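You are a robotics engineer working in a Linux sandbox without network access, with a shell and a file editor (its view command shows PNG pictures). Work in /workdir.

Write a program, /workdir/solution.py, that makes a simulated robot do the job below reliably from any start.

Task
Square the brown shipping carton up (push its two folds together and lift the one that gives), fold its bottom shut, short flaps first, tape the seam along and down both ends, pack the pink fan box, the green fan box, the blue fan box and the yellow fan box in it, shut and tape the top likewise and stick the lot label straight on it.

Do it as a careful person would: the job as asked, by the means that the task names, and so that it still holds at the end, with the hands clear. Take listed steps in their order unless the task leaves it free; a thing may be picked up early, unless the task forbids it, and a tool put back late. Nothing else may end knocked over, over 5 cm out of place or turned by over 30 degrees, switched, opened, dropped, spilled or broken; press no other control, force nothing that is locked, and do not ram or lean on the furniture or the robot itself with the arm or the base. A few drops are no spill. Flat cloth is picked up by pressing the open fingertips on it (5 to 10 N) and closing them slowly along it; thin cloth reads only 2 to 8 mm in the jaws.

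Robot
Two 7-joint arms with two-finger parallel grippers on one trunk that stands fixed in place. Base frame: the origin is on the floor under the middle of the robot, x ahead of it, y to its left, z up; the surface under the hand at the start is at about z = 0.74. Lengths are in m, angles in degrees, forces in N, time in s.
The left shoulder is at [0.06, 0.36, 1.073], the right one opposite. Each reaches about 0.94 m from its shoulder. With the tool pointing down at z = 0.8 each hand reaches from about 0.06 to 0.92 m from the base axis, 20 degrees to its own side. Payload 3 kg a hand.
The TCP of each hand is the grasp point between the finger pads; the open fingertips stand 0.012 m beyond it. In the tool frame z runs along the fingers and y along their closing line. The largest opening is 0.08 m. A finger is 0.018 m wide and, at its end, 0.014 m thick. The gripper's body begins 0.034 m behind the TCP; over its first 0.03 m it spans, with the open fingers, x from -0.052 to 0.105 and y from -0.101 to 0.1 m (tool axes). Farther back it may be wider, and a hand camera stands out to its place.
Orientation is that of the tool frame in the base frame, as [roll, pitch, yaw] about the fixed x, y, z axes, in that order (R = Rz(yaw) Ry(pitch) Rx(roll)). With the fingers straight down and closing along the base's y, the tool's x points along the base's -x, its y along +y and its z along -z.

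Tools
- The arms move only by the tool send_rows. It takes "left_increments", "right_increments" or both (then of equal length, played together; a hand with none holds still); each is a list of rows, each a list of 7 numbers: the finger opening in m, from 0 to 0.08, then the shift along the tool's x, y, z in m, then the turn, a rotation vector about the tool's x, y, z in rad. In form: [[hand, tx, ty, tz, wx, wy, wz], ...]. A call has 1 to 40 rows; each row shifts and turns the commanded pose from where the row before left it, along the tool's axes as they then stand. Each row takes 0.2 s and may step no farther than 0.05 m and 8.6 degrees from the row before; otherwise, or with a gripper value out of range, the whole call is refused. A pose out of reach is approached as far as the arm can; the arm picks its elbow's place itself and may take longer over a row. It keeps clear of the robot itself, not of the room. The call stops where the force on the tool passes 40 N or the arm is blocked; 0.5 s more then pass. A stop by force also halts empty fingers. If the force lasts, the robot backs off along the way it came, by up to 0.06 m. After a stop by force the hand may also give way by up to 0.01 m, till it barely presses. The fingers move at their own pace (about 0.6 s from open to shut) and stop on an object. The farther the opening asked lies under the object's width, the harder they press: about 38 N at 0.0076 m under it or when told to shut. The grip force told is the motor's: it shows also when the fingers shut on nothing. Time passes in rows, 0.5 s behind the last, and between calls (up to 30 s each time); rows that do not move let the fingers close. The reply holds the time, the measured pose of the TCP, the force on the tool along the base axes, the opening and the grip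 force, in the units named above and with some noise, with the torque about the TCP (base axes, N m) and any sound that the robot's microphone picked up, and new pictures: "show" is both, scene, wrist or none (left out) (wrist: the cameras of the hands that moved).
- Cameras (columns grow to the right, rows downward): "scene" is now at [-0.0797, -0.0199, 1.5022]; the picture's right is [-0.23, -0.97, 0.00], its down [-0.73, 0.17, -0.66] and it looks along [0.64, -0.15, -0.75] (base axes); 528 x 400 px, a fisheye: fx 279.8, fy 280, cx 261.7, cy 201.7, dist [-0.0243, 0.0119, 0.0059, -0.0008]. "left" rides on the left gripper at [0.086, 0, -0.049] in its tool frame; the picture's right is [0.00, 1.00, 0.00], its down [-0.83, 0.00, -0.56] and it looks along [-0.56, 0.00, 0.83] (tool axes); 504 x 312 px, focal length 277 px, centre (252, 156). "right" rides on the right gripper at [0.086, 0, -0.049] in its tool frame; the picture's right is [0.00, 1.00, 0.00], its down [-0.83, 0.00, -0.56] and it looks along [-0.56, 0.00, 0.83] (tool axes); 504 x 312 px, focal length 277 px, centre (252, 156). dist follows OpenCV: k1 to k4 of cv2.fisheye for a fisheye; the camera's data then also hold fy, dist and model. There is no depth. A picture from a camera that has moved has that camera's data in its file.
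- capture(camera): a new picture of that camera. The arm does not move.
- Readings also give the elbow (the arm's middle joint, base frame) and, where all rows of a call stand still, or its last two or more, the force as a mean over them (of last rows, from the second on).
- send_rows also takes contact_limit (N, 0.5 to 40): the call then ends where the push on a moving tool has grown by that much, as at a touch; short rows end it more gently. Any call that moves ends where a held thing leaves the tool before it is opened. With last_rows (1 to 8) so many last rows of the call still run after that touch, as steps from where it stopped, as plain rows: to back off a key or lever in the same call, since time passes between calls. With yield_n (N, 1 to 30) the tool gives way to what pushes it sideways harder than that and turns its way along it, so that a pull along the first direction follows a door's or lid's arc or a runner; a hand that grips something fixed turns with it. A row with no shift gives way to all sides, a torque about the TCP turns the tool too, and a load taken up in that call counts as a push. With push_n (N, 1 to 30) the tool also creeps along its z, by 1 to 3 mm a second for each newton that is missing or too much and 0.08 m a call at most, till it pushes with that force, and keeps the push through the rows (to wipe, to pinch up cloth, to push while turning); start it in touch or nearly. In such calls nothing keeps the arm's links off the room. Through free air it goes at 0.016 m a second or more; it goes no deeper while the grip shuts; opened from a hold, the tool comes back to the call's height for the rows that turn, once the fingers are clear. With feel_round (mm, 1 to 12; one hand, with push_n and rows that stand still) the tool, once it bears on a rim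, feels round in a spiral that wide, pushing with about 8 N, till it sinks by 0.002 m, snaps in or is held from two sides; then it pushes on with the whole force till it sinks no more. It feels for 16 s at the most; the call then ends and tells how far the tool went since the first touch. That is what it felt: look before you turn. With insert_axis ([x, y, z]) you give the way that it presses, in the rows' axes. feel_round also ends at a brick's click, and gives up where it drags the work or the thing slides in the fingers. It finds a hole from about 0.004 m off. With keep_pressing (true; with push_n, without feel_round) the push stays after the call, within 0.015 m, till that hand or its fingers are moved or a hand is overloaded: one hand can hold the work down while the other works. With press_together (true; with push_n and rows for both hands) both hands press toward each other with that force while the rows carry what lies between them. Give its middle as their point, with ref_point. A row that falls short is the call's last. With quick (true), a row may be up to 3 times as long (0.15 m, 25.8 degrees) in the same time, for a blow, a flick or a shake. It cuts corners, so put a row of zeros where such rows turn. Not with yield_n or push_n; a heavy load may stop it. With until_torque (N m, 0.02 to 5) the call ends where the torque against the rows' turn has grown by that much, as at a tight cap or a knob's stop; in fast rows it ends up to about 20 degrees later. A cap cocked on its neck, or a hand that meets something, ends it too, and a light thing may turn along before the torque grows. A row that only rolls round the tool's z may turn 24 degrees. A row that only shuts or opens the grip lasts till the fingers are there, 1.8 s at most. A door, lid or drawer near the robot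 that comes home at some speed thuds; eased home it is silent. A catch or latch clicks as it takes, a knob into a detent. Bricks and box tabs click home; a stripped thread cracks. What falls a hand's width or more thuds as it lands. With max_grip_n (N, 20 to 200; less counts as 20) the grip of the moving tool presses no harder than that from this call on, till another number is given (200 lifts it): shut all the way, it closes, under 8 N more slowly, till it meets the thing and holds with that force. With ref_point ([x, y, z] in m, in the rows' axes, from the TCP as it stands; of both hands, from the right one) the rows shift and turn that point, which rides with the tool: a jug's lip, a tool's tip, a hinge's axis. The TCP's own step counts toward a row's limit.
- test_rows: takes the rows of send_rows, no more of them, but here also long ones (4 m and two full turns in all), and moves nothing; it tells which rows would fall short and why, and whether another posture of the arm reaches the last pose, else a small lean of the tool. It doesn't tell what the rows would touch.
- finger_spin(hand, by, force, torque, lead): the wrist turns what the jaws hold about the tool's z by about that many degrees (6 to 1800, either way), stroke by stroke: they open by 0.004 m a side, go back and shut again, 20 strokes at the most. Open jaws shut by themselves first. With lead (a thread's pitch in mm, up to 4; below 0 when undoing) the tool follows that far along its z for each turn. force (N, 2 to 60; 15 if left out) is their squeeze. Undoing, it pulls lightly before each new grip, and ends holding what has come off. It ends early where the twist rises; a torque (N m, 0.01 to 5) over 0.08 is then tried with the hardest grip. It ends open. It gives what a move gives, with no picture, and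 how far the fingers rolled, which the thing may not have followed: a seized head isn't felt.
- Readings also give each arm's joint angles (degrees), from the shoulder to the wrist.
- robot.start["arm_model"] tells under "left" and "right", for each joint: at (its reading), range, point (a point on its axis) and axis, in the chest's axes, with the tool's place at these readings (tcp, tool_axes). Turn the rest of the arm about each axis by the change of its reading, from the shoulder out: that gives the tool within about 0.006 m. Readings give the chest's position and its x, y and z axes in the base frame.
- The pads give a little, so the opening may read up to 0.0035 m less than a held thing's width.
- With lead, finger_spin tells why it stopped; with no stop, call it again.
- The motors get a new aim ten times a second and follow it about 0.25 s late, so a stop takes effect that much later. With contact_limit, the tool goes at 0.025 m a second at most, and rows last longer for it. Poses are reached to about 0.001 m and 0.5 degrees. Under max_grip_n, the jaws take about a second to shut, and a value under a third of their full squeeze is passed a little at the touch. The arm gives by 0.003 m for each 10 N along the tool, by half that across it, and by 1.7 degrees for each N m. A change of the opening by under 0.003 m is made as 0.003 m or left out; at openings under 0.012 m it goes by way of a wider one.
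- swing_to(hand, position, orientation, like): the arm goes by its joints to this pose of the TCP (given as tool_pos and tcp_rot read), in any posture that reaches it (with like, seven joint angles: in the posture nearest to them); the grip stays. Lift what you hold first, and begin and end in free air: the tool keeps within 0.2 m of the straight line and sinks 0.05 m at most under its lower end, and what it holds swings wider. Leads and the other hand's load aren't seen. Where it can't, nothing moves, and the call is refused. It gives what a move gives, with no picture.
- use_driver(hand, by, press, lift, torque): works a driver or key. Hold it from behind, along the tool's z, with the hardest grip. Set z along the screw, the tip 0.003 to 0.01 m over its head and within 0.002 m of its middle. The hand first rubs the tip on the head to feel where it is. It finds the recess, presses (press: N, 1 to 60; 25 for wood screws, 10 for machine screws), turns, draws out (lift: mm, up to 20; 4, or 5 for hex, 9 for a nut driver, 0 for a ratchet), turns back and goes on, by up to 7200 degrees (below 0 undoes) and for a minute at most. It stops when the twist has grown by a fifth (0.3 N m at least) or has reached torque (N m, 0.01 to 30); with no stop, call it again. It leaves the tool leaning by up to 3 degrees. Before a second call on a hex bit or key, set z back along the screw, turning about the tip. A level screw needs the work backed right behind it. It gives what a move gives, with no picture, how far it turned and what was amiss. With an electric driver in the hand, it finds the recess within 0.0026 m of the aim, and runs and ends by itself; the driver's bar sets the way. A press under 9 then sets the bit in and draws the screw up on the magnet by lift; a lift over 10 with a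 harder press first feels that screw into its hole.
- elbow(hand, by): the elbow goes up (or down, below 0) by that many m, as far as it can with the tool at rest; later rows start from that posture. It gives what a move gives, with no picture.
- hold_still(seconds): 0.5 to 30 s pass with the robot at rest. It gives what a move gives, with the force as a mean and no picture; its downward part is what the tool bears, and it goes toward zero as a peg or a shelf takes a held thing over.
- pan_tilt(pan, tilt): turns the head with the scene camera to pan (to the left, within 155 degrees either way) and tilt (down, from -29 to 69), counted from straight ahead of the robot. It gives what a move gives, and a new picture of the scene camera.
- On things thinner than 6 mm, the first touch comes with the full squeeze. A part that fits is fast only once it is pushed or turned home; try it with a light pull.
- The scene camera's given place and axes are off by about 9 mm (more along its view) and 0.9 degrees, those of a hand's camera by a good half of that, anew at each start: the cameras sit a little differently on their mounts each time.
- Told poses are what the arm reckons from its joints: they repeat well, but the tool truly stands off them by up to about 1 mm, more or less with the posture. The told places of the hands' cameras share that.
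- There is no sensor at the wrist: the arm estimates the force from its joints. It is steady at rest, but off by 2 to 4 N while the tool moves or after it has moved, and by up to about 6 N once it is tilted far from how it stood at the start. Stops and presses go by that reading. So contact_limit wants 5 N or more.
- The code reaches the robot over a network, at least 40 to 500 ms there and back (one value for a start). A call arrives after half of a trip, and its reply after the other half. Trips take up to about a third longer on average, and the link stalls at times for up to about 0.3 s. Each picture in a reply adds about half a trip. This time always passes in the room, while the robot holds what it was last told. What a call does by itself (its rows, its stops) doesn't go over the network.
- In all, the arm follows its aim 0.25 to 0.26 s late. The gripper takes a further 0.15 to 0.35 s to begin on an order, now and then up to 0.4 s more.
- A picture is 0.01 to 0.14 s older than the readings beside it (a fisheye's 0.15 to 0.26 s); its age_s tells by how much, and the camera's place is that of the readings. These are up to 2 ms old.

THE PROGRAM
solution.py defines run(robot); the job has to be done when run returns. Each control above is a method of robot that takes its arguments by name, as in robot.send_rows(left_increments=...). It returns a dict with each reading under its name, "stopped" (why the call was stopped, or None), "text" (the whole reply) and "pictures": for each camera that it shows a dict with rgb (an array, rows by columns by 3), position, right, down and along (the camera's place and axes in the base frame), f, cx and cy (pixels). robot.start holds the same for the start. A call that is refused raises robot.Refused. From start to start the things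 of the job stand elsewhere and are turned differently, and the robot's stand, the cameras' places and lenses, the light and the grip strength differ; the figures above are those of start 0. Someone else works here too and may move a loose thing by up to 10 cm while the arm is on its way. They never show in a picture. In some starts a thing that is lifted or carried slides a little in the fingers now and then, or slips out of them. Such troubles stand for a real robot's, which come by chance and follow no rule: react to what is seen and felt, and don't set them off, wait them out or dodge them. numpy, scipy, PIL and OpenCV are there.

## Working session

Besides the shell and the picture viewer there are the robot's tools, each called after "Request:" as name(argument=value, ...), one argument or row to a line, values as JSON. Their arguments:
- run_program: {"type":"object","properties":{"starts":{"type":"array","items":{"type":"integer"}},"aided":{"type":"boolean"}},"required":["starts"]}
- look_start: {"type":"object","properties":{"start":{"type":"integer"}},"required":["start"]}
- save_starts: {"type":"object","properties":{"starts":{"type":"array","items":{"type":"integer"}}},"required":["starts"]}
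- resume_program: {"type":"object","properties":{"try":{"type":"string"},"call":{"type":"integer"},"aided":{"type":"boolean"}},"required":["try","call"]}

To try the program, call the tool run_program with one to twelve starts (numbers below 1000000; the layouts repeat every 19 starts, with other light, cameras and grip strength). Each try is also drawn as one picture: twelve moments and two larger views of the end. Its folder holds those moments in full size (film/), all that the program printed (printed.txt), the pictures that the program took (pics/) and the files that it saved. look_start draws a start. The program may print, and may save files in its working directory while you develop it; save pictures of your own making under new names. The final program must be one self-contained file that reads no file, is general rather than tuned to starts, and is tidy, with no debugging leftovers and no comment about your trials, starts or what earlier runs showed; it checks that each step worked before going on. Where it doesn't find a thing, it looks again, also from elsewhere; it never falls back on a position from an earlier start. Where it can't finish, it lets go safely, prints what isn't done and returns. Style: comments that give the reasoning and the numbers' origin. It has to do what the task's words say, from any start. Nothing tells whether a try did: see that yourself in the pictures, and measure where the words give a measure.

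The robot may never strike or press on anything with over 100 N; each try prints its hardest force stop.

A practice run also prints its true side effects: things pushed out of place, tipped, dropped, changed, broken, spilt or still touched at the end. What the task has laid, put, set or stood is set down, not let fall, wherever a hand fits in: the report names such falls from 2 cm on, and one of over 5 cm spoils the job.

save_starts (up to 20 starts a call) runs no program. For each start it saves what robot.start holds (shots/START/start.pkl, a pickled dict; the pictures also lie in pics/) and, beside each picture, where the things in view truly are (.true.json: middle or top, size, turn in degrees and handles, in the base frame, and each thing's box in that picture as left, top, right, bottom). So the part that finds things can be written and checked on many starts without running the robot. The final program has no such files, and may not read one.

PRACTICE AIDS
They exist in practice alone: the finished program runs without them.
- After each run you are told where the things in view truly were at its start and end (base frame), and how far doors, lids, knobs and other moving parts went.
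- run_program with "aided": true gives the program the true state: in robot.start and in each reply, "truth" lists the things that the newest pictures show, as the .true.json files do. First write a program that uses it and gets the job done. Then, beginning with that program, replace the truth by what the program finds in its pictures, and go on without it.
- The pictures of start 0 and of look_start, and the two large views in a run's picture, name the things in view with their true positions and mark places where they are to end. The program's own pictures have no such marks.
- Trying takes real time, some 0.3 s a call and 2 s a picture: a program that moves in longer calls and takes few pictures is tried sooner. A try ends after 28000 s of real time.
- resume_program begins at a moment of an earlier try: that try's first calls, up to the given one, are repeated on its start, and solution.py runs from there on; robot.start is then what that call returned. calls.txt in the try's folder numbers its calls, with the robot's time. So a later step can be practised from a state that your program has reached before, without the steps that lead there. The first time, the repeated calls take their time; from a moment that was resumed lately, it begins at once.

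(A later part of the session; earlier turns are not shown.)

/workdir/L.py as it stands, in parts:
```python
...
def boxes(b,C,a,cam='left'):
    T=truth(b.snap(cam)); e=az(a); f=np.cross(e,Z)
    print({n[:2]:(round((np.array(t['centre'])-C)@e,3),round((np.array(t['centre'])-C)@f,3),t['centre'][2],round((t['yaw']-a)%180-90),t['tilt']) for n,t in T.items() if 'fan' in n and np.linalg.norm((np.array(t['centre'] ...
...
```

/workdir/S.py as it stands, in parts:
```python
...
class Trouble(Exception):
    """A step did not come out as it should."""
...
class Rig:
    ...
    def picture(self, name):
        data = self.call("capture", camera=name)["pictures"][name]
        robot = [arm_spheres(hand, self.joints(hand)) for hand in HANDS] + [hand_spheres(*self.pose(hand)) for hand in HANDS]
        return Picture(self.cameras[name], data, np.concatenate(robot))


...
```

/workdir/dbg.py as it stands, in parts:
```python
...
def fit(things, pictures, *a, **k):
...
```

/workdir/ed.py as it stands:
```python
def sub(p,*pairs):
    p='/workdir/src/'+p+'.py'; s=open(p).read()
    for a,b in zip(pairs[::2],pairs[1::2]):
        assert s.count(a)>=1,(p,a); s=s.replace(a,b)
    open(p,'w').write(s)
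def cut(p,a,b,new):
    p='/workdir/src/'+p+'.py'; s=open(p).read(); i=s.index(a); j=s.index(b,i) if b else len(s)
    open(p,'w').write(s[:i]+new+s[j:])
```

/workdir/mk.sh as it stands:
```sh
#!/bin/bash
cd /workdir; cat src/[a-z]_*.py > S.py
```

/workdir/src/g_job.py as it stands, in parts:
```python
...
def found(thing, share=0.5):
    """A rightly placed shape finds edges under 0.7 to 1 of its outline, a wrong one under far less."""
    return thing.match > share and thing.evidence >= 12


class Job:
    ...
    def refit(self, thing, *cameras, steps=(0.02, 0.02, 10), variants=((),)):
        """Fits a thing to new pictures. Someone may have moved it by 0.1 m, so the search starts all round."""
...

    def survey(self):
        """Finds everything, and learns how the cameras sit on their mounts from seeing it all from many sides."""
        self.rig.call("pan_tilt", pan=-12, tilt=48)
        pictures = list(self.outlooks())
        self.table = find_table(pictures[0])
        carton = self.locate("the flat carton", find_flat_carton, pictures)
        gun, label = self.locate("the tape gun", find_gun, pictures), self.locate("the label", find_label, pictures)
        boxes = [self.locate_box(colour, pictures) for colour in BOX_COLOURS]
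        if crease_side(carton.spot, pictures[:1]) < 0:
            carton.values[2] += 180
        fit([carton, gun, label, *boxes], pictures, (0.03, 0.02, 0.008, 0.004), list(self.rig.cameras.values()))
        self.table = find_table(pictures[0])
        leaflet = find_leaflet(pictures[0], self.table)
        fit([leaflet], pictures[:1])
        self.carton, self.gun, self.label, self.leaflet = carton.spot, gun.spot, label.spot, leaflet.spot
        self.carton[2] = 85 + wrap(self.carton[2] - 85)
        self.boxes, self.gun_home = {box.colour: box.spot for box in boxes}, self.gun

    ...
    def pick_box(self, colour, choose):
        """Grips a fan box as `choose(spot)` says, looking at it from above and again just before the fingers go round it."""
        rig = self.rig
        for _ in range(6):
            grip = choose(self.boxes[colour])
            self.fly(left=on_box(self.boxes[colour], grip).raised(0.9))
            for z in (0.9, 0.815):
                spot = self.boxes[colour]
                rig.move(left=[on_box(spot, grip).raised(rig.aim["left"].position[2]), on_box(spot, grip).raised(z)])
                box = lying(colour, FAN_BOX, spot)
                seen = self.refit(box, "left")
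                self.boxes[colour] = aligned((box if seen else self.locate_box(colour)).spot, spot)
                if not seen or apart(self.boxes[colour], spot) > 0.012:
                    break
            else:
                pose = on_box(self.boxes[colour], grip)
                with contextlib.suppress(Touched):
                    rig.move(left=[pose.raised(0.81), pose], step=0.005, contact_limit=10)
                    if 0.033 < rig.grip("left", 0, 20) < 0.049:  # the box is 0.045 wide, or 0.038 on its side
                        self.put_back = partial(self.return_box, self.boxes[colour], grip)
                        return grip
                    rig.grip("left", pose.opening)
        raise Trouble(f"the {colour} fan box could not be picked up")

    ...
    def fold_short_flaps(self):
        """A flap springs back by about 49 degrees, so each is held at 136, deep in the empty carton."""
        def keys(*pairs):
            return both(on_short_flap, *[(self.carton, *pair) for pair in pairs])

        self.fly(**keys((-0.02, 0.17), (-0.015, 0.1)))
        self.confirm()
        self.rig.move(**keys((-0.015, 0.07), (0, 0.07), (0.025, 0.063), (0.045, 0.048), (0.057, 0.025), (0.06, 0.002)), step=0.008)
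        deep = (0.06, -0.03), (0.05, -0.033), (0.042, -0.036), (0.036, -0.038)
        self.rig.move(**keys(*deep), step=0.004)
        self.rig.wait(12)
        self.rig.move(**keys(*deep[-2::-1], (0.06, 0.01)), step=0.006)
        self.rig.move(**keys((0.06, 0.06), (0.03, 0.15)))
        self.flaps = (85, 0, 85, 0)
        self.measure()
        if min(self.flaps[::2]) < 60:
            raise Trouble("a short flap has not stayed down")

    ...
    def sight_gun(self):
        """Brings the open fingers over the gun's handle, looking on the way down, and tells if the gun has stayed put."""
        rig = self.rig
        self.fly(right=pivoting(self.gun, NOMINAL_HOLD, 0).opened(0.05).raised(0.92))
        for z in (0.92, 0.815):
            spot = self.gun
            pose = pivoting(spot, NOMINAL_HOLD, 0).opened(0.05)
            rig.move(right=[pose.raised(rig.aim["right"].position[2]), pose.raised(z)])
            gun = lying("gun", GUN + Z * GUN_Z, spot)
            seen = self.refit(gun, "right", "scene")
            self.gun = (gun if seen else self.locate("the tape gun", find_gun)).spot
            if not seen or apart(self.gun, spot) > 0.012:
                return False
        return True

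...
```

```bash
cd /workdir; cat src/b_vision.py; cat dbg.py; cat dev.py
```

```text
# ---------------------------------------------------------------- pictures
# Hue, its tolerance and the least saturation of each colour, after the grey table has been made neutral.

COLOURS = {"card": (28, 10, 0.25), "gun": (15, 23, 0.62), "pink": (-18, 12, 0.2), "green": (139, 25, 0.18),
           "blue": (-152, 20, 0.22), "yellow": (49, 9, 0.33)}


def brightness_and_chroma(rgb):
    r, g, b = np.moveaxis(rgb, -1, 0)
    return (r + g + b) / 3, (r - (g + b) / 2) + 0.866j * (g - b)


class Camera:
    """What is learned about a camera: its colour cast and how it really sits on its mount."""

    def __init__(self, name):
        self.cast = None
        self.error = np.zeros(6)  # shift (m) and rotation vector (rad), in the camera's own axes
        self.spread = np.repeat([0.009, 0.016] if name == "scene" else [0.005, 0.009], 3)


class Picture:
    def __init__(self, camera, data, spheres=()):
        self.camera, self.data = camera, data
        self.told_axes = Rotation.from_matrix(np.column_stack([data["right"], data["down"], data["along"]]))
        rgb = cv2.GaussianBlur(data["rgb"].astype(np.float32), (0, 0), 0.7)
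        bright, chroma = brightness_and_chroma(rgb)
        grey = (abs(chroma) < 0.2 * bright) & (bright > 40) & (bright < 230)
        if camera.cast is None:
            camera.cast = np.median(rgb[grey] / bright[grey][:, None], 0)
        self.bright, self.chroma = brightness_and_chroma(rgb / camera.cast)
        self.clear = np.ones(bright.shape, np.uint8)
        self.hide(spheres)
        # Light and dark are judged against the table within the arms' reach.
        ahead = grid((0, 0, 0), np.arange(0.5, 0.76, 0.01), np.arange(-0.6, 0.26, 0.01), TABLE)
        levels = self.sample(bright, ahead)[self.sample(grey * self.clear, ahead) > 0.99]
        self.grey_level = float(np.median(levels if len(levels) > 100 else bright))

    def pose(self):
        error = self.camera.error
        return (self.data["position"] + self.told_axes.apply(error[:3]),
                (self.told_axes * Rotation.from_rotvec(error[3:])).as_matrix())

    def project(self, points):
        position, R = self.pose()
        x, y, z = np.moveaxis((points - position) @ R, -1, 0)
        d = self.data
        if d.get("model") == "fisheye":
            radius = np.maximum(np.hypot(x, y), 1e-9)
            angle = np.arctan2(radius, z)
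            scale = angle * np.polyval([*d["dist"][::-1], 1], angle ** 2) / radius
        else:
            scale = 1 / np.maximum(z, 0.005)
        return np.stack([d["cx"] + d["f"] * x * scale, d["cy"] + d.get("fy", d["f"]) * y * scale], -1)

    def hide(self, spheres):
        """Marks what the robot's spheres cover, with a seam of a quarter of their radius."""
        position, R = self.pose()
        circle = np.array([heading(a) for a in range(0, 360, 30)])
        for *centre, radius in spheres:
            sight = centre - position
            if np.linalg.norm(sight) > 2 * radius and unit(sight) @ R[:, 2] > 0.3:
                rim = centre + (1.25 * radius + 0.003) * circle @ frame(unit(sight), Z + 0.3 * X).T
                cv2.fillConvexPoly(self.clear, np.int32(self.project(rim)), 0)

    def mask(self, colour):
        if colour in COLOURS:
            hue, tolerance, saturation = COLOURS[colour]
            turned = self.chroma * np.exp(-1j * math.radians(hue))
            return (abs(np.angle(turned, deg=True)) < tolerance) & (turned.real > saturation * self.bright + 2)
        low, high = {"dark": (0, 0.55), "table": (0.6, 1.4), "white": (1.5, 99)}[colour]
        level = self.bright / self.grey_level
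        return (level > low) & (level < high) & (abs(self.chroma) < 0.2 * self.bright + 12 * (colour == "dark"))

    def signal(self, colour):
        """How much of a colour a pixel holds. It is linear in the pixel, so a blurred edge lies at half height."""
        if colour == "white":
            return self.bright
        hue, tolerance, _ = COLOURS[colour]
        turned = self.chroma * np.exp(-1j * math.radians(hue))
        off_hue = np.maximum(abs(turned.imag) - sind(tolerance) * turned.real, 0)
        return np.maximum(turned.real - 4 * off_hue, 0)

    def silhouette(self, quads):
        rims = quads[:, :, None] + (np.roll(quads, -1, 1) - quads)[:, :, None] * np.arange(3)[:, None] / 3
        image = np.zeros(self.clear.shape, np.uint8)
        for rim in np.int32(np.round(self.project(rims.reshape(len(quads), -1, 3)) * 8)):
            cv2.fillPoly(image, [rim], 1, shift=3)
        return image

    def sample(self, image, points):
        return pixels(image, self.project(points))


def pixels(image, uv):
    flat = np.float32(uv).reshape(-1, uv.shape[-2], 2)
    return cv2.remap(np.float32(image), flat, None, cv2.INTER_LINEAR).reshape(uv.shape[:-1])


# ---------------------------------------------------------------- fitting shapes to pictures

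class Thing:
    """A shape of known size: `shape(values)` gives its quads. The first three values are mostly its spot."""

    def __init__(self, colour, shape, values=(0, 0, 0), spread=(0.05, 0.05, 20)):
        self.colour, self.shape = colour, shape
        self.values, self.spread = np.array(values, float), np.array(spread, float)
        self.match, self.evidence = 0.0, 0

    @property
    def spot(self):
        return self.values[:3].copy()

    def quads(self):
        return self.shape(self.values)


def outline(thing, picture, reach):
    """Looks for the thing's edge across its modelled outline, up to `reach` (m) to either side.

    Gives the number of outline points in view, and for those where an edge was found: their place in the model
    (corner, next corner, share of the way), the outward direction and the edge's pixel.
    """
    corners = thing.quads()
    first = np.arange(corners.size // 3)
    second = np.roll(first.reshape(-1, 4), -1, 1).ravel()
    silhouette, corners = picture.silhouette(corners), corners.reshape(-1, 3)
    _, once = np.unique(np.round(corners[first] + corners[second], 5), axis=0, return_index=True)
    counts = np.ceil(np.linalg.norm(corners[first] - corners[second], axis=1)[once] / 0.008).astype(int)
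    first, second = np.repeat(first[once], counts), np.repeat(second[once], counts)
    share = np.concatenate([(np.arange(n) + 0.5) / n for n in counts if n])[:, None]
    points = corners[first] * (1 - share) + corners[second] * share
    uv = picture.project(points)
    along = picture.project(points + 0.01 * (corners[second] - corners[first])) - uv
    normal = along[:, ::-1] * [1, -1] / (np.linalg.norm(along, axis=1, keepdims=True) + 1e-9)
    sides = pixels(silhouette, uv[:, None] + normal[:, None] * [[-1.8], [1.8]])
    normal *= np.sign(sides[:, :1] - sides[:, 1:])
    in_view = pixels(picture.clear, uv[:, None] + normal[:, None] * [[-4], [4]]).min(1) > 0.99
    keep = np.flatnonzero((abs(sides[:, 0] - sides[:, 1]) > 0.9) & in_view)
    if not len(keep):
        return 0, None
    span = max(2.0, reach * picture.data["f"] / np.linalg.norm(points[keep].mean(0) - picture.data["position"]))
    steps = np.arange(-math.ceil(span) - 3, math.ceil(span) + 3.1, 0.5)
    line = uv[keep, None] + normal[keep, None] * steps[:, None]
    profile = pixels(picture.signal(thing.colour), line)
    inside, outside = profile[:, :-12], profile[:, 12:]
    is_edge = ((pixels(picture.mask(thing.colour), line)[:, 2:-10] > 0.5) & (pixels(picture.clear, line)[:, 12:] > 0.99)
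               & (outside < (0.75 if thing.colour == "white" else 0.4) * inside))
    strength = (profile[:, 4:-8] - profile[:, 8:-4]) * is_edge * (1 - 0.5 * (steps[6:-6] / steps[-1]) ** 2)
    best = strength.argmax(1)
    found = (strength.max(1) > 3) & (best > 0) & (best < strength.shape[1] - 1)
    # The edge is the centroid of the fall within 2.5 pixels of its steepest place.
    window = best[:, None] + np.arange(1, 12)
    fall = np.maximum(-np.diff(np.take_along_axis(profile, window, 1)), 0) ** 2 + 1e-9
    offset = ((steps[window[:, :-1]] + 0.25) * fall).sum(1) / fall.sum(1)
    seen, keep = len(keep), keep[found]
    edge = uv[keep] + normal[keep] * offset[found, None]
    return seen, (first[keep], second[keep], share[keep], normal[keep], edge)


def fit(things, pictures, reaches=(0.02, 0.008, 0.004), cameras=()):
    """Moves the things, and the given cameras on their mounts, till the outlines lie on the pictures' edges.

    Afterwards a thing's `match` is the share of its outline in view that lies on an edge.
    """
    parts = [thing.values for thing in things] + [camera.error for camera in cameras]
    spread = np.concatenate([owner.spread for owner in (*things, *cameras)])
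    expected = np.concatenate([thing.values for thing in things] + [np.zeros(6) for _ in cameras])

    def misses(thing, views):
        corners, result = thing.quads().reshape(-1, 3), [np.zeros(0)]
        for picture, (_, edges) in zip(pictures, views):
            if edges:
                first, second, share, normal, edge = edges
                uv = picture.project(corners[first] * (1 - share) + corners[second] * share)
                result.append(((uv - edge) * normal).sum(1))
        return np.concatenate(result)

    def residuals(scaled, scale):
        values = expected + scaled * spread
        for part, new in zip(parts, np.split(values, np.cumsum([len(part) for part in parts])[:-1])):
            part[:] = new
        miss = np.concatenate([misses(thing, views) for thing, views in zip(things, outlines)])
        return np.concatenate([np.sign(miss) * np.sqrt(np.log1p((miss / scale) ** 2)) * scale, scaled])

    for reach in reaches:
        outlines = [[outline(thing, picture, reach) for picture in pictures] for thing in things]
        scale = max(0.7, 150 * reach)  # pixels beyond which an edge is taken for a stray one
        start = (np.concatenate(parts) - expected) / spread
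        residuals(least_squares(residuals, start, args=(scale,), max_nfev=12, ftol=1e-4).x, scale)
    for thing, views in zip(things, outlines):
        # An edge counts within 1.7 pixels, or within 0.0015 m from close up.
        sharpness = max(picture.data["f"] / np.linalg.norm(thing.quads().mean((0, 1)) - picture.data["position"]) for picture in pictures)
        thing.evidence = int((abs(misses(thing, views)) < max(1.7, 0.0015 * sharpness)).sum())
        thing.match = thing.evidence / max(1, sum(seen for seen, _ in views))


def search(thing, pictures, guesses, steps=(0.02, 0.02, 10), mask=None, within=1):
    """From the best of some guesses, climbs to the values whose silhouettes cover most of the thing's colour."""
    gains = [np.where(picture.mask(thing.colour) if mask is None else mask, 1, -0.6).astype(np.float32) * (picture.clear * within)
             for picture in pictures]

    def score(values):
        quads = thing.shape(values)
        return sum(cv2.sumElems(cv2.copyTo(gain, picture.silhouette(quads)))[0] for picture, gain in zip(pictures, gains))

    def completed(guess):
        return np.concatenate([guess, thing.values[len(guess):]])

    best = max((completed(guess) for guess in guesses), key=score)
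    moves = np.array([step * move for step, move in zip(steps, np.eye(len(best))) if step])
    for size in (1, 0.5, 0.25):
        for _ in range(12):
            better = max([best, *(best + moves * size), *(best - moves * size)], key=score)
            if better is best:
                break
            best = better
    thing.values[:] = best


# ---- development only
import sys, pickle, os, base64, traceback, time
np.set_printoptions(precision=4, suppress=True, linewidth=200)
_log = None
def LOG(*a):
    print(*a, file=_log, flush=True)
_n = [0]
def _wrap(cls, name):
    def deco(f):
        orig = getattr(cls, name); setattr(cls, name, lambda self, *a, **k: f(orig, self, *a, **k))
    return deco
def _truth(rig):
    t = rig.readings.get('truth') or []
    return {x['name']: x for x in (t['things'] if isinstance(t, dict) else t)}
_T = {}; _P = [0]
@_wrap(Rig, 'picture')
def _(orig, self, name):
    p = orig(self, name); R = self.readings
    tag = f"p{_n[0]:03d}_{name}"; _n[0] += 1
    pickle.dump(dict(name=name, data=p.data, joints={h: self.joints(h) for h in HANDS}, opening={h: self.opening(h) for h in HANDS},
                     pose={h: tuple(self.pose(h)) for h in HANDS}, truth=R.get('truth'), clock=R['clock'],
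                     cams={n: (c.cast, c.error.copy()) for n, c in self.cameras.items()}), open(tag + '.pkl', 'wb'))
    _P[0] = self.pose('right'); p.tag = tag; _T.update(_truth(self))
    return p
@_wrap(Rig, 'call')
def _(orig, self, control, **k):
    try: r = orig(self, control, **k)
    except Refused as e:
        LOG('  REFUSED', control, e); raise
    if control != 'capture':
        fr = [f for f in traceback.extract_stack() if f.name not in ('_', '<lambda>', '<genexpr>', 'move', 'go', 'swing', 'call', 'grip', 'wait')][-2:]
        hs = [h for h in HANDS if h + '_increments' in k or k.get('hand') == h or control == 'hold_still']
        LOG(f"  {r['clock']:.1f} {control[:5]} {fr[0].name}>{fr[1].name}:{fr[1].lineno}", *[f"{h[0].upper()} {np.round(r[h + '_tool_pos'], 3)} F{np.round(r[h + '_contact_force']).astype(int)} o{r[h + '_opening']:.3f} J{np.round(r[h + '_joint angles']).astype(int)}" for h in hs],
            str(r.get('heard', ''))[:90], ('G%.0f' % r[hs[0] + '_finger_force']) if hs and 'max_grip_n' in k else '', 'STOP ' + r['stopped'] if r['stopped'] else '', *[f'SHORT {key} {r[key]}' for key in r if 'out of reach' in key])
        if control == 'swing_to':
            h = k['hand']; d = np.linalg.norm(r[h + '_elbow'] - arm_spheres(h, k['like'])[ELBOW, :3]); u = unlike(self.joints(h), np.array(k['like']))
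            if d > 0.04 or u > 30: LOG('     ODD elbow', round(d, 2), 'unlike', round(u), 'like', np.round(k['like']).astype(int))
        if SNAP and any(w in fr[0].name + fr[1].name for w in SNAP):
            keep = dict(self.readings); c = self.robot.capture(camera='scene'); t = {x['name']: x for x in c.get('truth') or []}; self.readings = keep
            cv2.imwrite(f"s{r['clock']:06.1f}.png", c['pictures']['scene']['rgb'][:, :, ::-1]); T = t.get('brown shipping carton', {})
            LOG('     SNAP', T.get('centre'), T.get('yaw'), *[f"{''.join(w[0] for w in n[22:].split())}={x['now']:.0f}" for n, x in sorted(t.items()) if 'now' in x and n.split()[-1] == 'flap' and n.split()[3] in ('front', 'back') and x['now'] > 10 and abs(x['now'] - 90) > 0.7])
    return r
SNAP = ()
_fit = fit
def fit(things, pictures, *a, **k):
    _fit(things, pictures, *a, **k)
    for t in things:
        name = {'card': 'brown shipping carton', 'gun': 'red tape gun', 'white': 'lot label'}.get(t.colour, t.colour + ' fan box'); T = _T.get(name, {})
        extra = ' '.join(f"{''.join(w[0] for w in n[22:].split())}={x['now']}" for n, x in sorted(_T.items()) if 'now' in x and t.colour == 'card')
        if t.colour == 'gun' and len(t.values) == 3 and t.spread[0] > 1 and T:
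            P = _P[0]; c, h = (np.array(T['centre']) - P.position) @ P.R, (np.array(T['handles'][0]) - P.position) @ P.R
            a = math.degrees(math.atan2((c - h)[2], -(c - h)[0])); m = -(rot(Y, -a) @ down(0) @ c)
            extra = f'TRUEHOLD {a:.1f} {m[0]:.4f} {m[2]:.4f}'
        LOG('FIT', t.colour, [getattr(p, 'tag', '')[:6] for p in pictures][:3], t.values.round(4), f'm{t.match:.2f} n{t.evidence}', '| true', T.get('centre'), T.get('yaw'), T.get('tilt'), extra)
@_wrap(Job, 'let_go')
def _(orig, self):
    LOG('LETGO', traceback.format_exc().strip().splitlines()[-1][-200:], [f'{f.name}:{f.lineno}' for f in traceback.extract_tb(sys.exc_info()[2])][1:4]); orig(self)
def run(robot):
    global _log
    _log = open('log.txt', 'w')
    job = Job(robot); steps = job.steps(); first = 0
    if RESUME:
        first, state, cams, aims = pickle.loads(base64.b64decode(RESUME))
        job.__dict__.update(state); job.gun_home = job.gun if job.gun_home is None else job.gun_home; job.stance = job.stance and Stance(*job.stance)
        for n, (cast, error) in cams.items(): job.rig.cameras[n].cast, job.rig.cameras[n].error = cast, error
        for h in HANDS: job.rig.aim[h] = job.rig.aim[h].opened(aims[h])
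    for i, (name, step) in enumerate(steps):
        if i < first: continue
        pickle.dump((job.rig.readings['clock'], (i, {k: tuple(v) if isinstance(v, Stance) else v for k, v in job.__dict__.items() if k not in ("rig", "pictures", "put_back")}, {n: (c.cast, c.error) for n, c in job.rig.cameras.items()}, {h: job.rig.aim[h].opening for h in HANDS})), open(f'state{i}.pkl', 'wb'))
        if i >= UNTIL: break
        LOG('STEP', i, name, job.rig.readings['clock'], 'cpu', round(time.process_time()), 'carton', job.carton, 'work', job.work)
        try: job.attempt(step) if hasattr(job, 'attempt') else step()
        except Trouble as e:
            LOG('TROUBLE', e); print('TROUBLE in', i, name, ':', e)
            return
    print('all steps done', job.rig.readings['clock'])
def TRUE_ROLLER(job, spot, tag=''):
    rig = job.rig; keep = dict(rig.readings); c = rig.robot.capture(camera='scene'); t = {x['name']: x for x in c.get('truth') or []}
    cv2.imwrite(f"s{keep['clock']:06.1f}.png", c['pictures']['scene']['rgb'][:, :, ::-1])
    if 'red tape gun' not in t: t.update({x['name']: x for x in rig.robot.capture(camera='right').get('truth') or []})
    if 'red tape gun' not in t: return LOG('   gun not seen')
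    g = t['red tape gun']; m, e, f = axes(spot, LEVELS[job.stance][2]); C, H = np.array(g['centre']), np.array(g['handles'][0])
    d = C - H; a = math.degrees(math.atan2(d[2], d @ e)) - 10.66; u, v = e * cosd(a) + Z * sind(a), -e * sind(a) + Z * cosd(a)
    side = (d @ f) / 0.093; r = C + 0.1415 * u - 0.0505 * v + f * side * 0.1415 - m; T = t.get('brown shipping carton', {})
    LOG(f'     ROLLER {tag} along {r @ e:.4f} h {r[2]:.4f} across {r @ f:.4f} lean {a + 90:.1f} side {math.degrees(side):.0f}', T.get('centre'), T.get('yaw'), T.get('tilt'))
def TRUE_CARTON(job, tag=''):
    rig = job.rig; c = rig.robot.capture(camera='scene'); t = {x['name']: x for x in c.get('truth') or []}
    cv2.imwrite(f"s{rig.readings['clock']:06.1f}.png", c['pictures']['scene']['rgb'][:, :, ::-1])
    T = t.get('brown shipping carton')
    if not T: return LOG('   not seen')
    m, e, f = axes(job.carton); d = np.array(T['centre']) - m; off = d @ f
    LOG(f"     CARTON {tag} along {d @ e:.4f} across {off - np.sign(off) * 0.0868:.4f} z {d[2]} yaw {wrap(T['yaw'] - job.carton[2], 180):.1f} tilt {T['tilt']}",
        *[f"{''.join(w[0] for w in n[22:].split())}={x['now']:.1f}" for n, x in sorted(t.items()) if 'now' in x and n.split()[-1] == 'flap' and n.split()[3] in ('front', 'back')])

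def TRUE_SPOT(job):
    rig = job.rig; c = rig.robot.capture(camera='scene'); t = {x['name']: x for x in c.get('truth') or []}
    T = t['brown shipping carton']; yaw = job.carton[2] + wrap(T['yaw'] - job.carton[2], 180)
    s = np.array([*T['centre'][:2], yaw]); m, e, f = axes(s)
    sg = np.sign((np.array(T['centre'][:2]) - job.carton[:2]) @ f[:2])
    s[:2] -= f[:2] * sg * 0.0868
    return s
#!/usr/bin/env python
"""dev.py [until] [run_dir step]: builds solution.py with the development wrapper"""
import sys,subprocess,pickle,base64,re
subprocess.run('./mk.sh',cwd='/workdir')
a=sys.argv[1:]; until=int(a[0]) if a else 99; res=None
if len(a)>1:
    clock,st=pickle.load(open(f'/workdir/runs/{a[1]}/state{a[2]}.pkl','rb')); res=base64.b64encode(pickle.dumps(st)).decode()
    L=[l.split() for l in open(f'/workdir/runs/{a[1]}/calls.txt') if l[0].isdigit()]
    print('call',min(L,key=lambda l:abs(float(l[1])-clock)),clock)
open('/workdir/solution.py','w').write(open('/workdir/S.py').read()+open('/workdir/dbg.py').read()+f'\nRESUME={res!r}\nUNTIL={until}\nSNAP={tuple(__import__("os").environ.get("SNAP","").split())!r}\n')
```

```bash
cd /workdir; cat > e100.py <<'EOF'
from ed import *
sub('g_job', '''    def survey(self):''', '''    def still_there(self, thing, *cameras):
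        """From close up a camera sees so little of a thing that a search would slide along it, so it is only fitted."""
        fit([thing], [self.rig.picture(name) for name in cameras], (0.01, 0.005, 0.003))
        return found(thing)

    def survey(self):''')
sub('g_job', '''            for z in (0.9, 0.815):
                spot = self.boxes[colour]''', '''            for z, look in ((0.9, self.refit), (0.815, self.still_there)):
                spot = self.boxes[colour]''')
sub('g_job', '''                seen = self.refit(box, "left")''', '''                seen = look(box, "left", "scene")''')
sub('g_job', '''        for z in (0.92, 0.815):
            spot = self.gun''', '''        for z, look in ((0.92, self.refit), (0.815, self.still_there)):
            spot = self.gun''')
sub('g_job', '''            seen = self.refit(gun, "right", "scene")''', '''            seen = look(gun, "right", "scene")''')
sub('g_job', '''        if min(self.flaps[::2]) < 60:
            raise Trouble("a short flap has not stayed down")''', '''        if min(self.flaps[::2]) < 40:  # between the upright long flaps a lying one shows little of its angle
            raise Trouble("a short flap has not stayed down")''')
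EOF
python e100.py; ./mk.sh; ./dev.py; cat lq.sh lt.sh
```

```text
#!/bin/bash
# lq.sh run step [width]: the log without joints and box fits
./lg.sh $1 $2 400 | sed 's/ J\[[^]]*\]//g; s/ | true/ |/; s/^ //; s/ (the readings.*//' | grep -v "^FIT \(pink\|green\|blue\|yellow\) \['p..._s'\]" | grep -v '^\(File\|~\|\^\|raise\|try\|self\.\|hold =\)' | sed -E 's/ [a-z_]+>/ /; s/\b(bbf|btf|fbf|ftf|lbf|ltf|rbf|rtf|rw|bw)=-?0\.[0-9] //g' | cut -c1-${3:-200}
#!/bin/bash
grep "rip\|snap\|thud\|FIT gun ..p..._l\|LETGO\|STOP\|TROUBLE" runs/$1*/log.txt | sed 's/ J\[[^]]*\]//g; s/send_ //; s/ R \[[^]]*\]//; s/| true.*TRUEHOLD/T/' | cut -c1-${2:-130}
```

Request:
run_program(
  starts=[21,35,26,32],
  aided=true,
)

```text
start 21: the program crashed; ended at 48 s after 34 calls; force stops 0; side effects: none; picture: runs/100_start21/film.png
truly, at the start (base frame, m): brown shipping carton middle [0.7, -0.261, 0.742], turned -89.0 degrees; pink fan box middle [0.568, -0.053, 0.759], turned 172.0 degrees; brown shipping carton inside top [0.655, -0.262, 0.828], turned -89.0 degrees; green fan box middle [0.562, 0.035, 0.759], turned -10.0 degrees; blue fan box middle [0.627, 0.206, 0.759], turned -40.0 degrees; yellow fan box middle [0.84, 0.186, 0.759], turned -49.0 degrees; lot label middle [0.775, 0.002, 0.815], turned -65.0 degrees; label feeder middle [0.799, 0.013, 0.777], turned -65.0 degrees; brown shipping carton back bottom flap middle [0.61, -0.433, 0.752], turned to 0.0 degrees (shut 90.0, open 0.0); brown shipping carton front bottom flap middle [0.606, -0.263, 0.742], turned to 0.0 degrees (shut 90.0, open 0.0); brown shipping carton left bottom flap middle [0.609, -0.228, 0.749], turned to 0.0 degrees (shut 90.0, open 0.0); brown shipping carton back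 wall middle [0.704, -0.431, 0.752], turned to 178.0 degrees (shut 90.0, open 0.0); brown shipping carton left wall middle [0.699, -0.226, 0.749], turned to 2.0 degrees (shut 90.0, open 0.0); brown shipping carton back top flap middle [0.798, -0.429, 0.752], turned to 0.0 degrees (shut 90.0, open 0.0); brown shipping carton front top flap middle [0.794, -0.259, 0.742], turned to 0.0 degrees (shut 90.0, open 0.0); brown shipping carton left top flap middle [0.789, -0.224, 0.749], turned to 0.0 degrees (shut 90.0, open 0.0)
truly, at the end (base frame, m): brown shipping carton middle [0.7, -0.261, 0.742], turned -89.0 degrees; pink fan box middle [0.568, -0.053, 0.759], turned 172.0 degrees; brown shipping carton inside top [0.655, -0.262, 0.828], turned -89.0 degrees; green fan box middle [0.562, 0.035, 0.759], turned -10.0 degrees; blue fan box middle [0.627, 0.206, 0.759], turned -40.0 degrees; yellow fan box middle [0.84, 0.186, 0.759], turned -49.0 degrees; lot label middle [0.775, 0.002, 0.815], turned -65.0 degrees
truly, parts that move: brown shipping carton back bottom flap turns from 90 (shut) to 0 (open) degrees: 0 at the start, 0 to 0 on the way, 0 at the end; brown shipping carton front bottom flap turns from 90 (shut) to 0 (open) degrees: 0 at the start, 0 to 0 on the way, 0 at the end; brown shipping carton left bottom flap turns from 90 (shut) to 0 (open) degrees: 0 at the start, 0 to 0 on the way, 0 at the end; brown shipping carton back wall turns from 90 (shut) to 0 (open) degrees: 178 at the start, 178 to 178 on the way, 178 at the end; brown shipping carton left wall turns from 90 (shut) to 0 (open) degrees: 2 at the start, 2 to 2 on the way, 2 at the end; brown shipping carton back top flap turns from 90 (shut) to 0 (open) degrees: 0 at the start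, 0 to 0 on the way, 0 at the end; brown shipping carton front top flap turns from 90 (shut) to 0 (open) degrees: 0 at the start, 0 to 0 on the way, 0 at the end; brown shipping carton left top flap turns from 90 (shut) to 0 (open) degrees: 0 at the start, 0 to 0 on the way, 0 at the end
Traceback (most recent call last):
  File "solution.py", line 2194, in run
    try: job.attempt(step) if hasattr(job, 'attempt') else step()
         ~~~~~~~~~~~^^^^^^
  File "solution.py", line 2094, in attempt
    return step()
  File "solution.py", line 1644, in square_up
    self.make_room()
    ~~~~~~~~~~~~~~^^
  File "solution.py", line 1623, in make_room
    self.work = plan_work(self.table, self.label, blocks)
                ~~~~~~~~~^^^^^^^^^^^^^^^^^^^^^^^^^^^^^^^^
  File "solution.py", line 1209, in plan_work
    return best_of(spots, tried, "the work")
  File "solution.py", line 1116, in best_of
    for trial in tried(candidate):
                 ~~~~~^^^^^^^^^^^
  File "solution.py", line 1206, in tried
    yield from trials(work_uses(work), blocks)
  File "solution.py", line 1102, in trials
    for use in uses:
               ^^^^
  File "solution.py", line 1170, in work_uses
    yield "right", on_end(spot, stance, NOMINAL_HOLD, *key)
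                   ^^^^^^
NameError: name 'on_end' is not defined. Did you mean: 'at_end'?

start 35: the program crashed; ended at 51 s after 34 calls; force stops 0; side effects: none; picture: runs/100_start35/film.png
truly, at the start (base frame, m): pink fan box middle [0.431, 0.01, 0.759], turned -11.0 degrees; brown shipping carton inside top [0.451, -0.217, 0.828], turned -4.0 degrees; green fan box middle [0.467, 0.1, 0.759], turned 6.0 degrees; blue fan box middle [0.566, 0.188, 0.759], turned -166.0 degrees; yellow fan box middle [0.808, 0.133, 0.759], turned -78.0 degrees; lot label middle [0.616, 0.032, 0.815], turned -78.0 degrees; brown shipping carton left wall middle [0.419, -0.17, 0.749], turned to 2.0 degrees (shut 90.0, open 0.0); brown shipping carton front bottom flap middle [0.448, -0.266, 0.742], turned to 0.0 degrees (shut 90.0, open 0.0); brown shipping carton left bottom flap middle [0.413, -0.26, 0.749], turned to 0.0 degrees (shut 90.0, open 0.0); brown shipping carton back wall middle [0.624, -0.184, 0.752], turned to 178.0 degrees (shut 90.0, open 0.0); brown shipping carton back bottom flap middle [0.617, -0.278, 0.752], turned to 0.0 degrees (shut 90.0, open 0.0); brown shipping carton front top flap middle [0.461, -0.079, 0.742], turned to 0.0 degrees (shut 90.0, open 0.0); brown shipping carton left top flap middle [0.426, -0.08, 0.749], turned to 0.0 degrees (shut 90.0, open 0.0); brown shipping carton back top flap middle [0.63, -0.091, 0.752], turned to 0.0 degrees (shut 90.0, open 0.0); label feeder middle [0.642, 0.037, 0.777], turned -78.0 degrees; leaflet middle [0.839, -0.327, 0.873], turned -98.0 degrees
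truly, at the end (base frame, m): pink fan box middle [0.431, 0.01, 0.759], turned -11.0 degrees; brown shipping carton inside top [0.451, -0.217, 0.828], turned -4.0 degrees; green fan box middle [0.467, 0.1, 0.759], turned 6.0 degrees; blue fan box middle [0.566, 0.188, 0.759], turned -166.0 degrees; yellow fan box middle [0.808, 0.133, 0.759], turned -78.0 degrees; lot label middle [0.616, 0.032, 0.815], turned -78.0 degrees; red tape gun middle [0.5, -0.541, 0.769], turned 9.0 degrees
truly, parts that move: brown shipping carton left wall turns from 90 (shut) to 0 (open) degrees: 2 at the start, 2 to 2 on the way, 2 at the end; brown shipping carton front bottom flap turns from 90 (shut) to 0 (open) degrees: 0 at the start, 0 to 0 on the way, 0 at the end; brown shipping carton left bottom flap turns from 90 (shut) to 0 (open) degrees: 0 at the start, 0 to 0 on the way, 0 at the end; brown shipping carton back wall turns from 90 (shut) to 0 (open) degrees: 178 at the start, 178 to 178 on the way, 178 at the end; brown shipping carton back bottom flap turns from 90 (shut) to 0 (open) degrees: 0 at the start, 0 to 0 on the way, 0 at the end; brown shipping carton front top flap turns from 90 (shut) to 0 (open) degrees: 0 at the start, 0 to 0 on the way, 0 at the end; brown shipping carton left top flap turns from 90 (shut) to 0 (open) degrees: 0 at the start, 0 to 0 on the way, 0 at the end; brown shipping carton back top flap turns from 90 (shut) to 0 (open) degrees: 0 at the start, 0 to 0 on the way, 0 at the end
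Traceback (most recent call last):
  File "solution.py", line 2194, in run
    try: job.attempt(step) if hasattr(job, 'attempt') else step()
         ~~~~~~~~~~~^^^^^^
  File "solution.py", line 2094, in attempt
    return step()
  File "solution.py", line 1644, in square_up
    self.make_room()
    ~~~~~~~~~~~~~~^^
  File "solution.py", line 1623, in make_room
    self.work = plan_work(self.table, self.label, blocks)
                ~~~~~~~~~^^^^^^^^^^^^^^^^^^^^^^^^^^^^^^^^
  File "solution.py", line 1209, in plan_work
    return best_of(spots, tried, "the work")
  File "solution.py", line 1116, in best_of
    for trial in tried(candidate):
                 ~~~~~^^^^^^^^^^^
  File "solution.py", line 1206, in tried
    yield from trials(work_uses(work), blocks)
  File "solution.py", line 1102, in trials
    for use in uses:
               ^^^^
  File "solution.py", line 1170, in work_uses
    yield "right", on_end(spot, stance, NOMINAL_HOLD, *key)
                   ^^^^^^
NameError: name 'on_end' is not defined. Did you mean: 'at_end'?

start 26: the program crashed; ended at 50 s after 34 calls; force stops 0; side effects: none; picture: runs/100_start26/film.png
truly, at the start (base frame, m): pink fan box middle [0.53, -0.119, 0.759], turned 0.0 degrees; brown shipping carton inside top [0.517, -0.312, 0.828], turned -83.0 degrees; green fan box middle [0.544, 0.019, 0.759], turned -157.0 degrees; blue fan box middle [0.561, 0.169, 0.759], turned -159.0 degrees; yellow fan box middle [0.765, 0.082, 0.759], turned -47.0 degrees; lot label middle [0.745, -0.101, 0.815], turned -64.0 degrees; brown shipping carton left bottom flap middle [0.468, -0.282, 0.749], turned to 0.0 degrees (shut 90.0, open 0.0); brown shipping carton front bottom flap middle [0.469, -0.318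, 0.742], turned to 0.0 degrees (shut 90.0, open 0.0); brown shipping carton back bottom flap middle [0.488, -0.486, 0.752], turned to 0.0 degrees (shut 90.0, open 0.0); brown shipping carton left wall middle [0.558, -0.272, 0.749], turned to 2.0 degrees (shut 90.0, open 0.0); brown shipping carton back wall middle [0.582, -0.476, 0.752], turned to 178.0 degrees (shut 90.0, open 0.0); brown shipping carton left top flap middle [0.647, -0.261, 0.749], turned to 0.0 degrees (shut 90.0, open 0.0); brown shipping carton front top flap middle [0.655, -0.296, 0.742], turned to 0.0 degrees (shut 90.0, open 0.0); label feeder middle [0.768, -0.089, 0.777], turned -64.0 degrees; brown shipping carton back top flap middle [0.675, -0.465, 0.752], turned to 0.0 degrees (shut 90.0, open 0.0)
truly, at the end (base frame, m): brown shipping carton middle [0.562, -0.307, 0.742], turned -83.0 degrees; pink fan box middle [0.53, -0.119, 0.759], turned 0.0 degrees; brown shipping carton inside top [0.517, -0.312, 0.828], turned -83.0 degrees; green fan box middle [0.544, 0.019, 0.759], turned -157.0 degrees; blue fan box middle [0.561, 0.169, 0.759], turned -159.0 degrees; yellow fan box middle [0.765, 0.082, 0.759], turned -47.0 degrees; lot label middle [0.745, -0.101, 0.815], turned -64.0 degrees; brown shipping carton back bottom flap middle [0.488, -0.486, 0.752], turned to 0.0 degrees (shut 90.0, open 0.0)
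truly, parts that move: brown shipping carton left bottom flap turns from 90 (shut) to 0 (open) degrees: 0 at the start, 0 to 0 on the way, 0 at the end; brown shipping carton front bottom flap turns from 90 (shut) to 0 (open) degrees: 0 at the start, 0 to 0 on the way, 0 at the end; brown shipping carton back bottom flap turns from 90 (shut) to 0 (open) degrees: 0 at the start, 0 to 0 on the way, 0 at the end; brown shipping carton left wall turns from 90 (shut) to 0 (open) degrees: 2 at the start, 2 to 2 on the way, 2 at the end; brown shipping carton back wall turns from 90 (shut) to 0 (open) degrees: 178 at the start, 178 to 178 on the way, 178 at the end; brown shipping carton left top flap turns from 90 (shut) to 0 (open) degrees: 0 at the start, 0 to 0 on the way, 0 at the end; brown shipping carton front top flap turns from 90 (shut) to 0 (open) degrees: 0 at the start, 0 to 0 on the way, 0 at the end; brown shipping carton back top flap turns from 90 (shut) to 0 (open) degrees: 0 at the start, 0 to 0 on the way, 0 at the end
Traceback (most recent call last):
  File "solution.py", line 2194, in run
    try: job.attempt(step) if hasattr(job, 'attempt') else step()
         ~~~~~~~~~~~^^^^^^
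  File "solution.py", line 2094, in attempt
    return step()
  File "solution.py", line 1644, in square_up
    self.make_room()
    ~~~~~~~~~~~~~~^^
  File "solution.py", line 1623, in make_room
    self.work = plan_work(self.table, self.label, blocks)
                ~~~~~~~~~^^^^^^^^^^^^^^^^^^^^^^^^^^^^^^^^
  File "solution.py", line 1209, in plan_work
    return best_of(spots, tried, "the work")
  File "solution.py", line 1116, in best_of
    for trial in tried(candidate):
                 ~~~~~^^^^^^^^^^^
  File "solution.py", line 1206, in tried
    yield from trials(work_uses(work), blocks)
  File "solution.py", line 1102, in trials
    for use in uses:
               ^^^^
  File "solution.py", line 1170, in work_uses
    yield "right", on_end(spot, stance, NOMINAL_HOLD, *key)
                   ^^^^^^
NameError: name 'on_end' is not defined. Did you mean: 'at_end'?

start 32: the program crashed; ended at 52 s after 34 calls; force stops 0; side effects: none; picture: runs/100_start32/film.png
truly, at the start (base frame, m): brown shipping carton middle [0.595, -0.17, 0.742], turned -85.0 degrees; pink fan box middle [0.485, 0.046, 0.759], turned 6.0 degrees; brown shipping carton inside top [0.55, -0.174, 0.828], turned -85.0 degrees; green fan box middle [0.468, 0.143, 0.759], turned -6.0 degrees; blue fan box middle [0.524, 0.286, 0.759], turned -111.0 degrees; yellow fan box middle [0.699, 0.214, 0.759], turned 10.0 degrees; lot label middle [0.683, 0.089, 0.815], turned -79.0 degrees; brown shipping carton left bottom flap middle [0.502, -0.142, 0.749], turned to 0.0 degrees (shut 90.0, open 0.0); brown shipping carton front bottom flap middle [0.501, -0.178, 0.742], turned to 0.0 degrees (shut 90.0, open 0.0); brown shipping carton left wall middle [0.592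, -0.135, 0.749], turned to 2.0 degrees (shut 90.0, open 0.0); label feeder middle [0.708, 0.094, 0.777], turned -79.0 degrees; brown shipping carton left top flap middle [0.682, -0.127, 0.749], turned to 0.0 degrees (shut 90.0, open 0.0); brown shipping carton back bottom flap middle [0.516, -0.347, 0.752], turned to 0.0 degrees (shut 90.0, open 0.0); brown shipping carton front top flap middle [0.688, -0.162, 0.742], turned to 0.0 degrees (shut 90.0, open 0.0); brown shipping carton back wall middle [0.609, -0.339, 0.752], turned to 178.0 degrees (shut 90.0, open 0.0); brown shipping carton back top flap middle [0.703, -0.331, 0.752], turned to 0.0 degrees (shut 90.0, open 0.0)
truly, at the end (base frame, m): pink fan box middle [0.485, 0.046, 0.759], turned 6.0 degrees; brown shipping carton inside top [0.55, -0.174, 0.828], turned -85.0 degrees; green fan box middle [0.468, 0.143, 0.759], turned -6.0 degrees; blue fan box middle [0.524, 0.286, 0.759], turned -111.0 degrees; yellow fan box middle [0.699, 0.214, 0.759], turned 10.0 degrees; lot label middle [0.683, 0.089, 0.815], turned -79.0 degrees
truly, parts that move: brown shipping carton left bottom flap turns from 90 (shut) to 0 (open) degrees: 0 at the start, 0 to 0 on the way, 0 at the end; brown shipping carton front bottom flap turns from 90 (shut) to 0 (open) degrees: 0 at the start, 0 to 0 on the way, 0 at the end; brown shipping carton left wall turns from 90 (shut) to 0 (open) degrees: 2 at the start, 2 to 2 on the way, 2 at the end; brown shipping carton left top flap turns from 90 (shut) to 0 (open) degrees: 0 at the start, 0 to 0 on the way, 0 at the end; brown shipping carton back bottom flap turns from 90 (shut) to 0 (open) degrees: 0 at the start, 0 to 0 on the way, 0 at the end; brown shipping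 carton front top flap turns from 90 (shut) to 0 (open) degrees: 0 at the start, 0 to 0 on the way, 0 at the end; brown shipping carton back wall turns from 90 (shut) to 0 (open) degrees: 178 at the start, 178 to 178 on the way, 178 at the end; brown shipping carton back top flap turns from 90 (shut) to 0 (open) degrees: 0 at the start, 0 to 0 on the way, 0 at the end
Traceback (most recent call last):
  File "solution.py", line 2194, in run
    try: job.attempt(step) if hasattr(job, 'attempt') else step()
         ~~~~~~~~~~~^^^^^^
  File "solution.py", line 2094, in attempt
    return step()
  File "solution.py", line 1644, in square_up
    self.make_room()
    ~~~~~~~~~~~~~~^^
  File "solution.py", line 1623, in make_room
    self.work = plan_work(self.table, self.label, blocks)
                ~~~~~~~~~^^^^^^^^^^^^^^^^^^^^^^^^^^^^^^^^
  File "solution.py", line 1209, in plan_work
    return best_of(spots, tried, "the work")
  File "solution.py", line 1116, in best_of
    for trial in tried(candidate):
                 ~~~~~^^^^^^^^^^^
  File "solution.py", line 1206, in tried
    yield from trials(work_uses(work), blocks)
  File "solution.py", line 1102, in trials
    for use in uses:
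               ^^^^
  File "solution.py", line 1170, in work_uses
    yield "right", on_end(spot, stance, NOMINAL_HOLD, *key)
                   ^^^^^^
NameError: name 'on_end' is not defined. Did you mean: 'at_end'?
```

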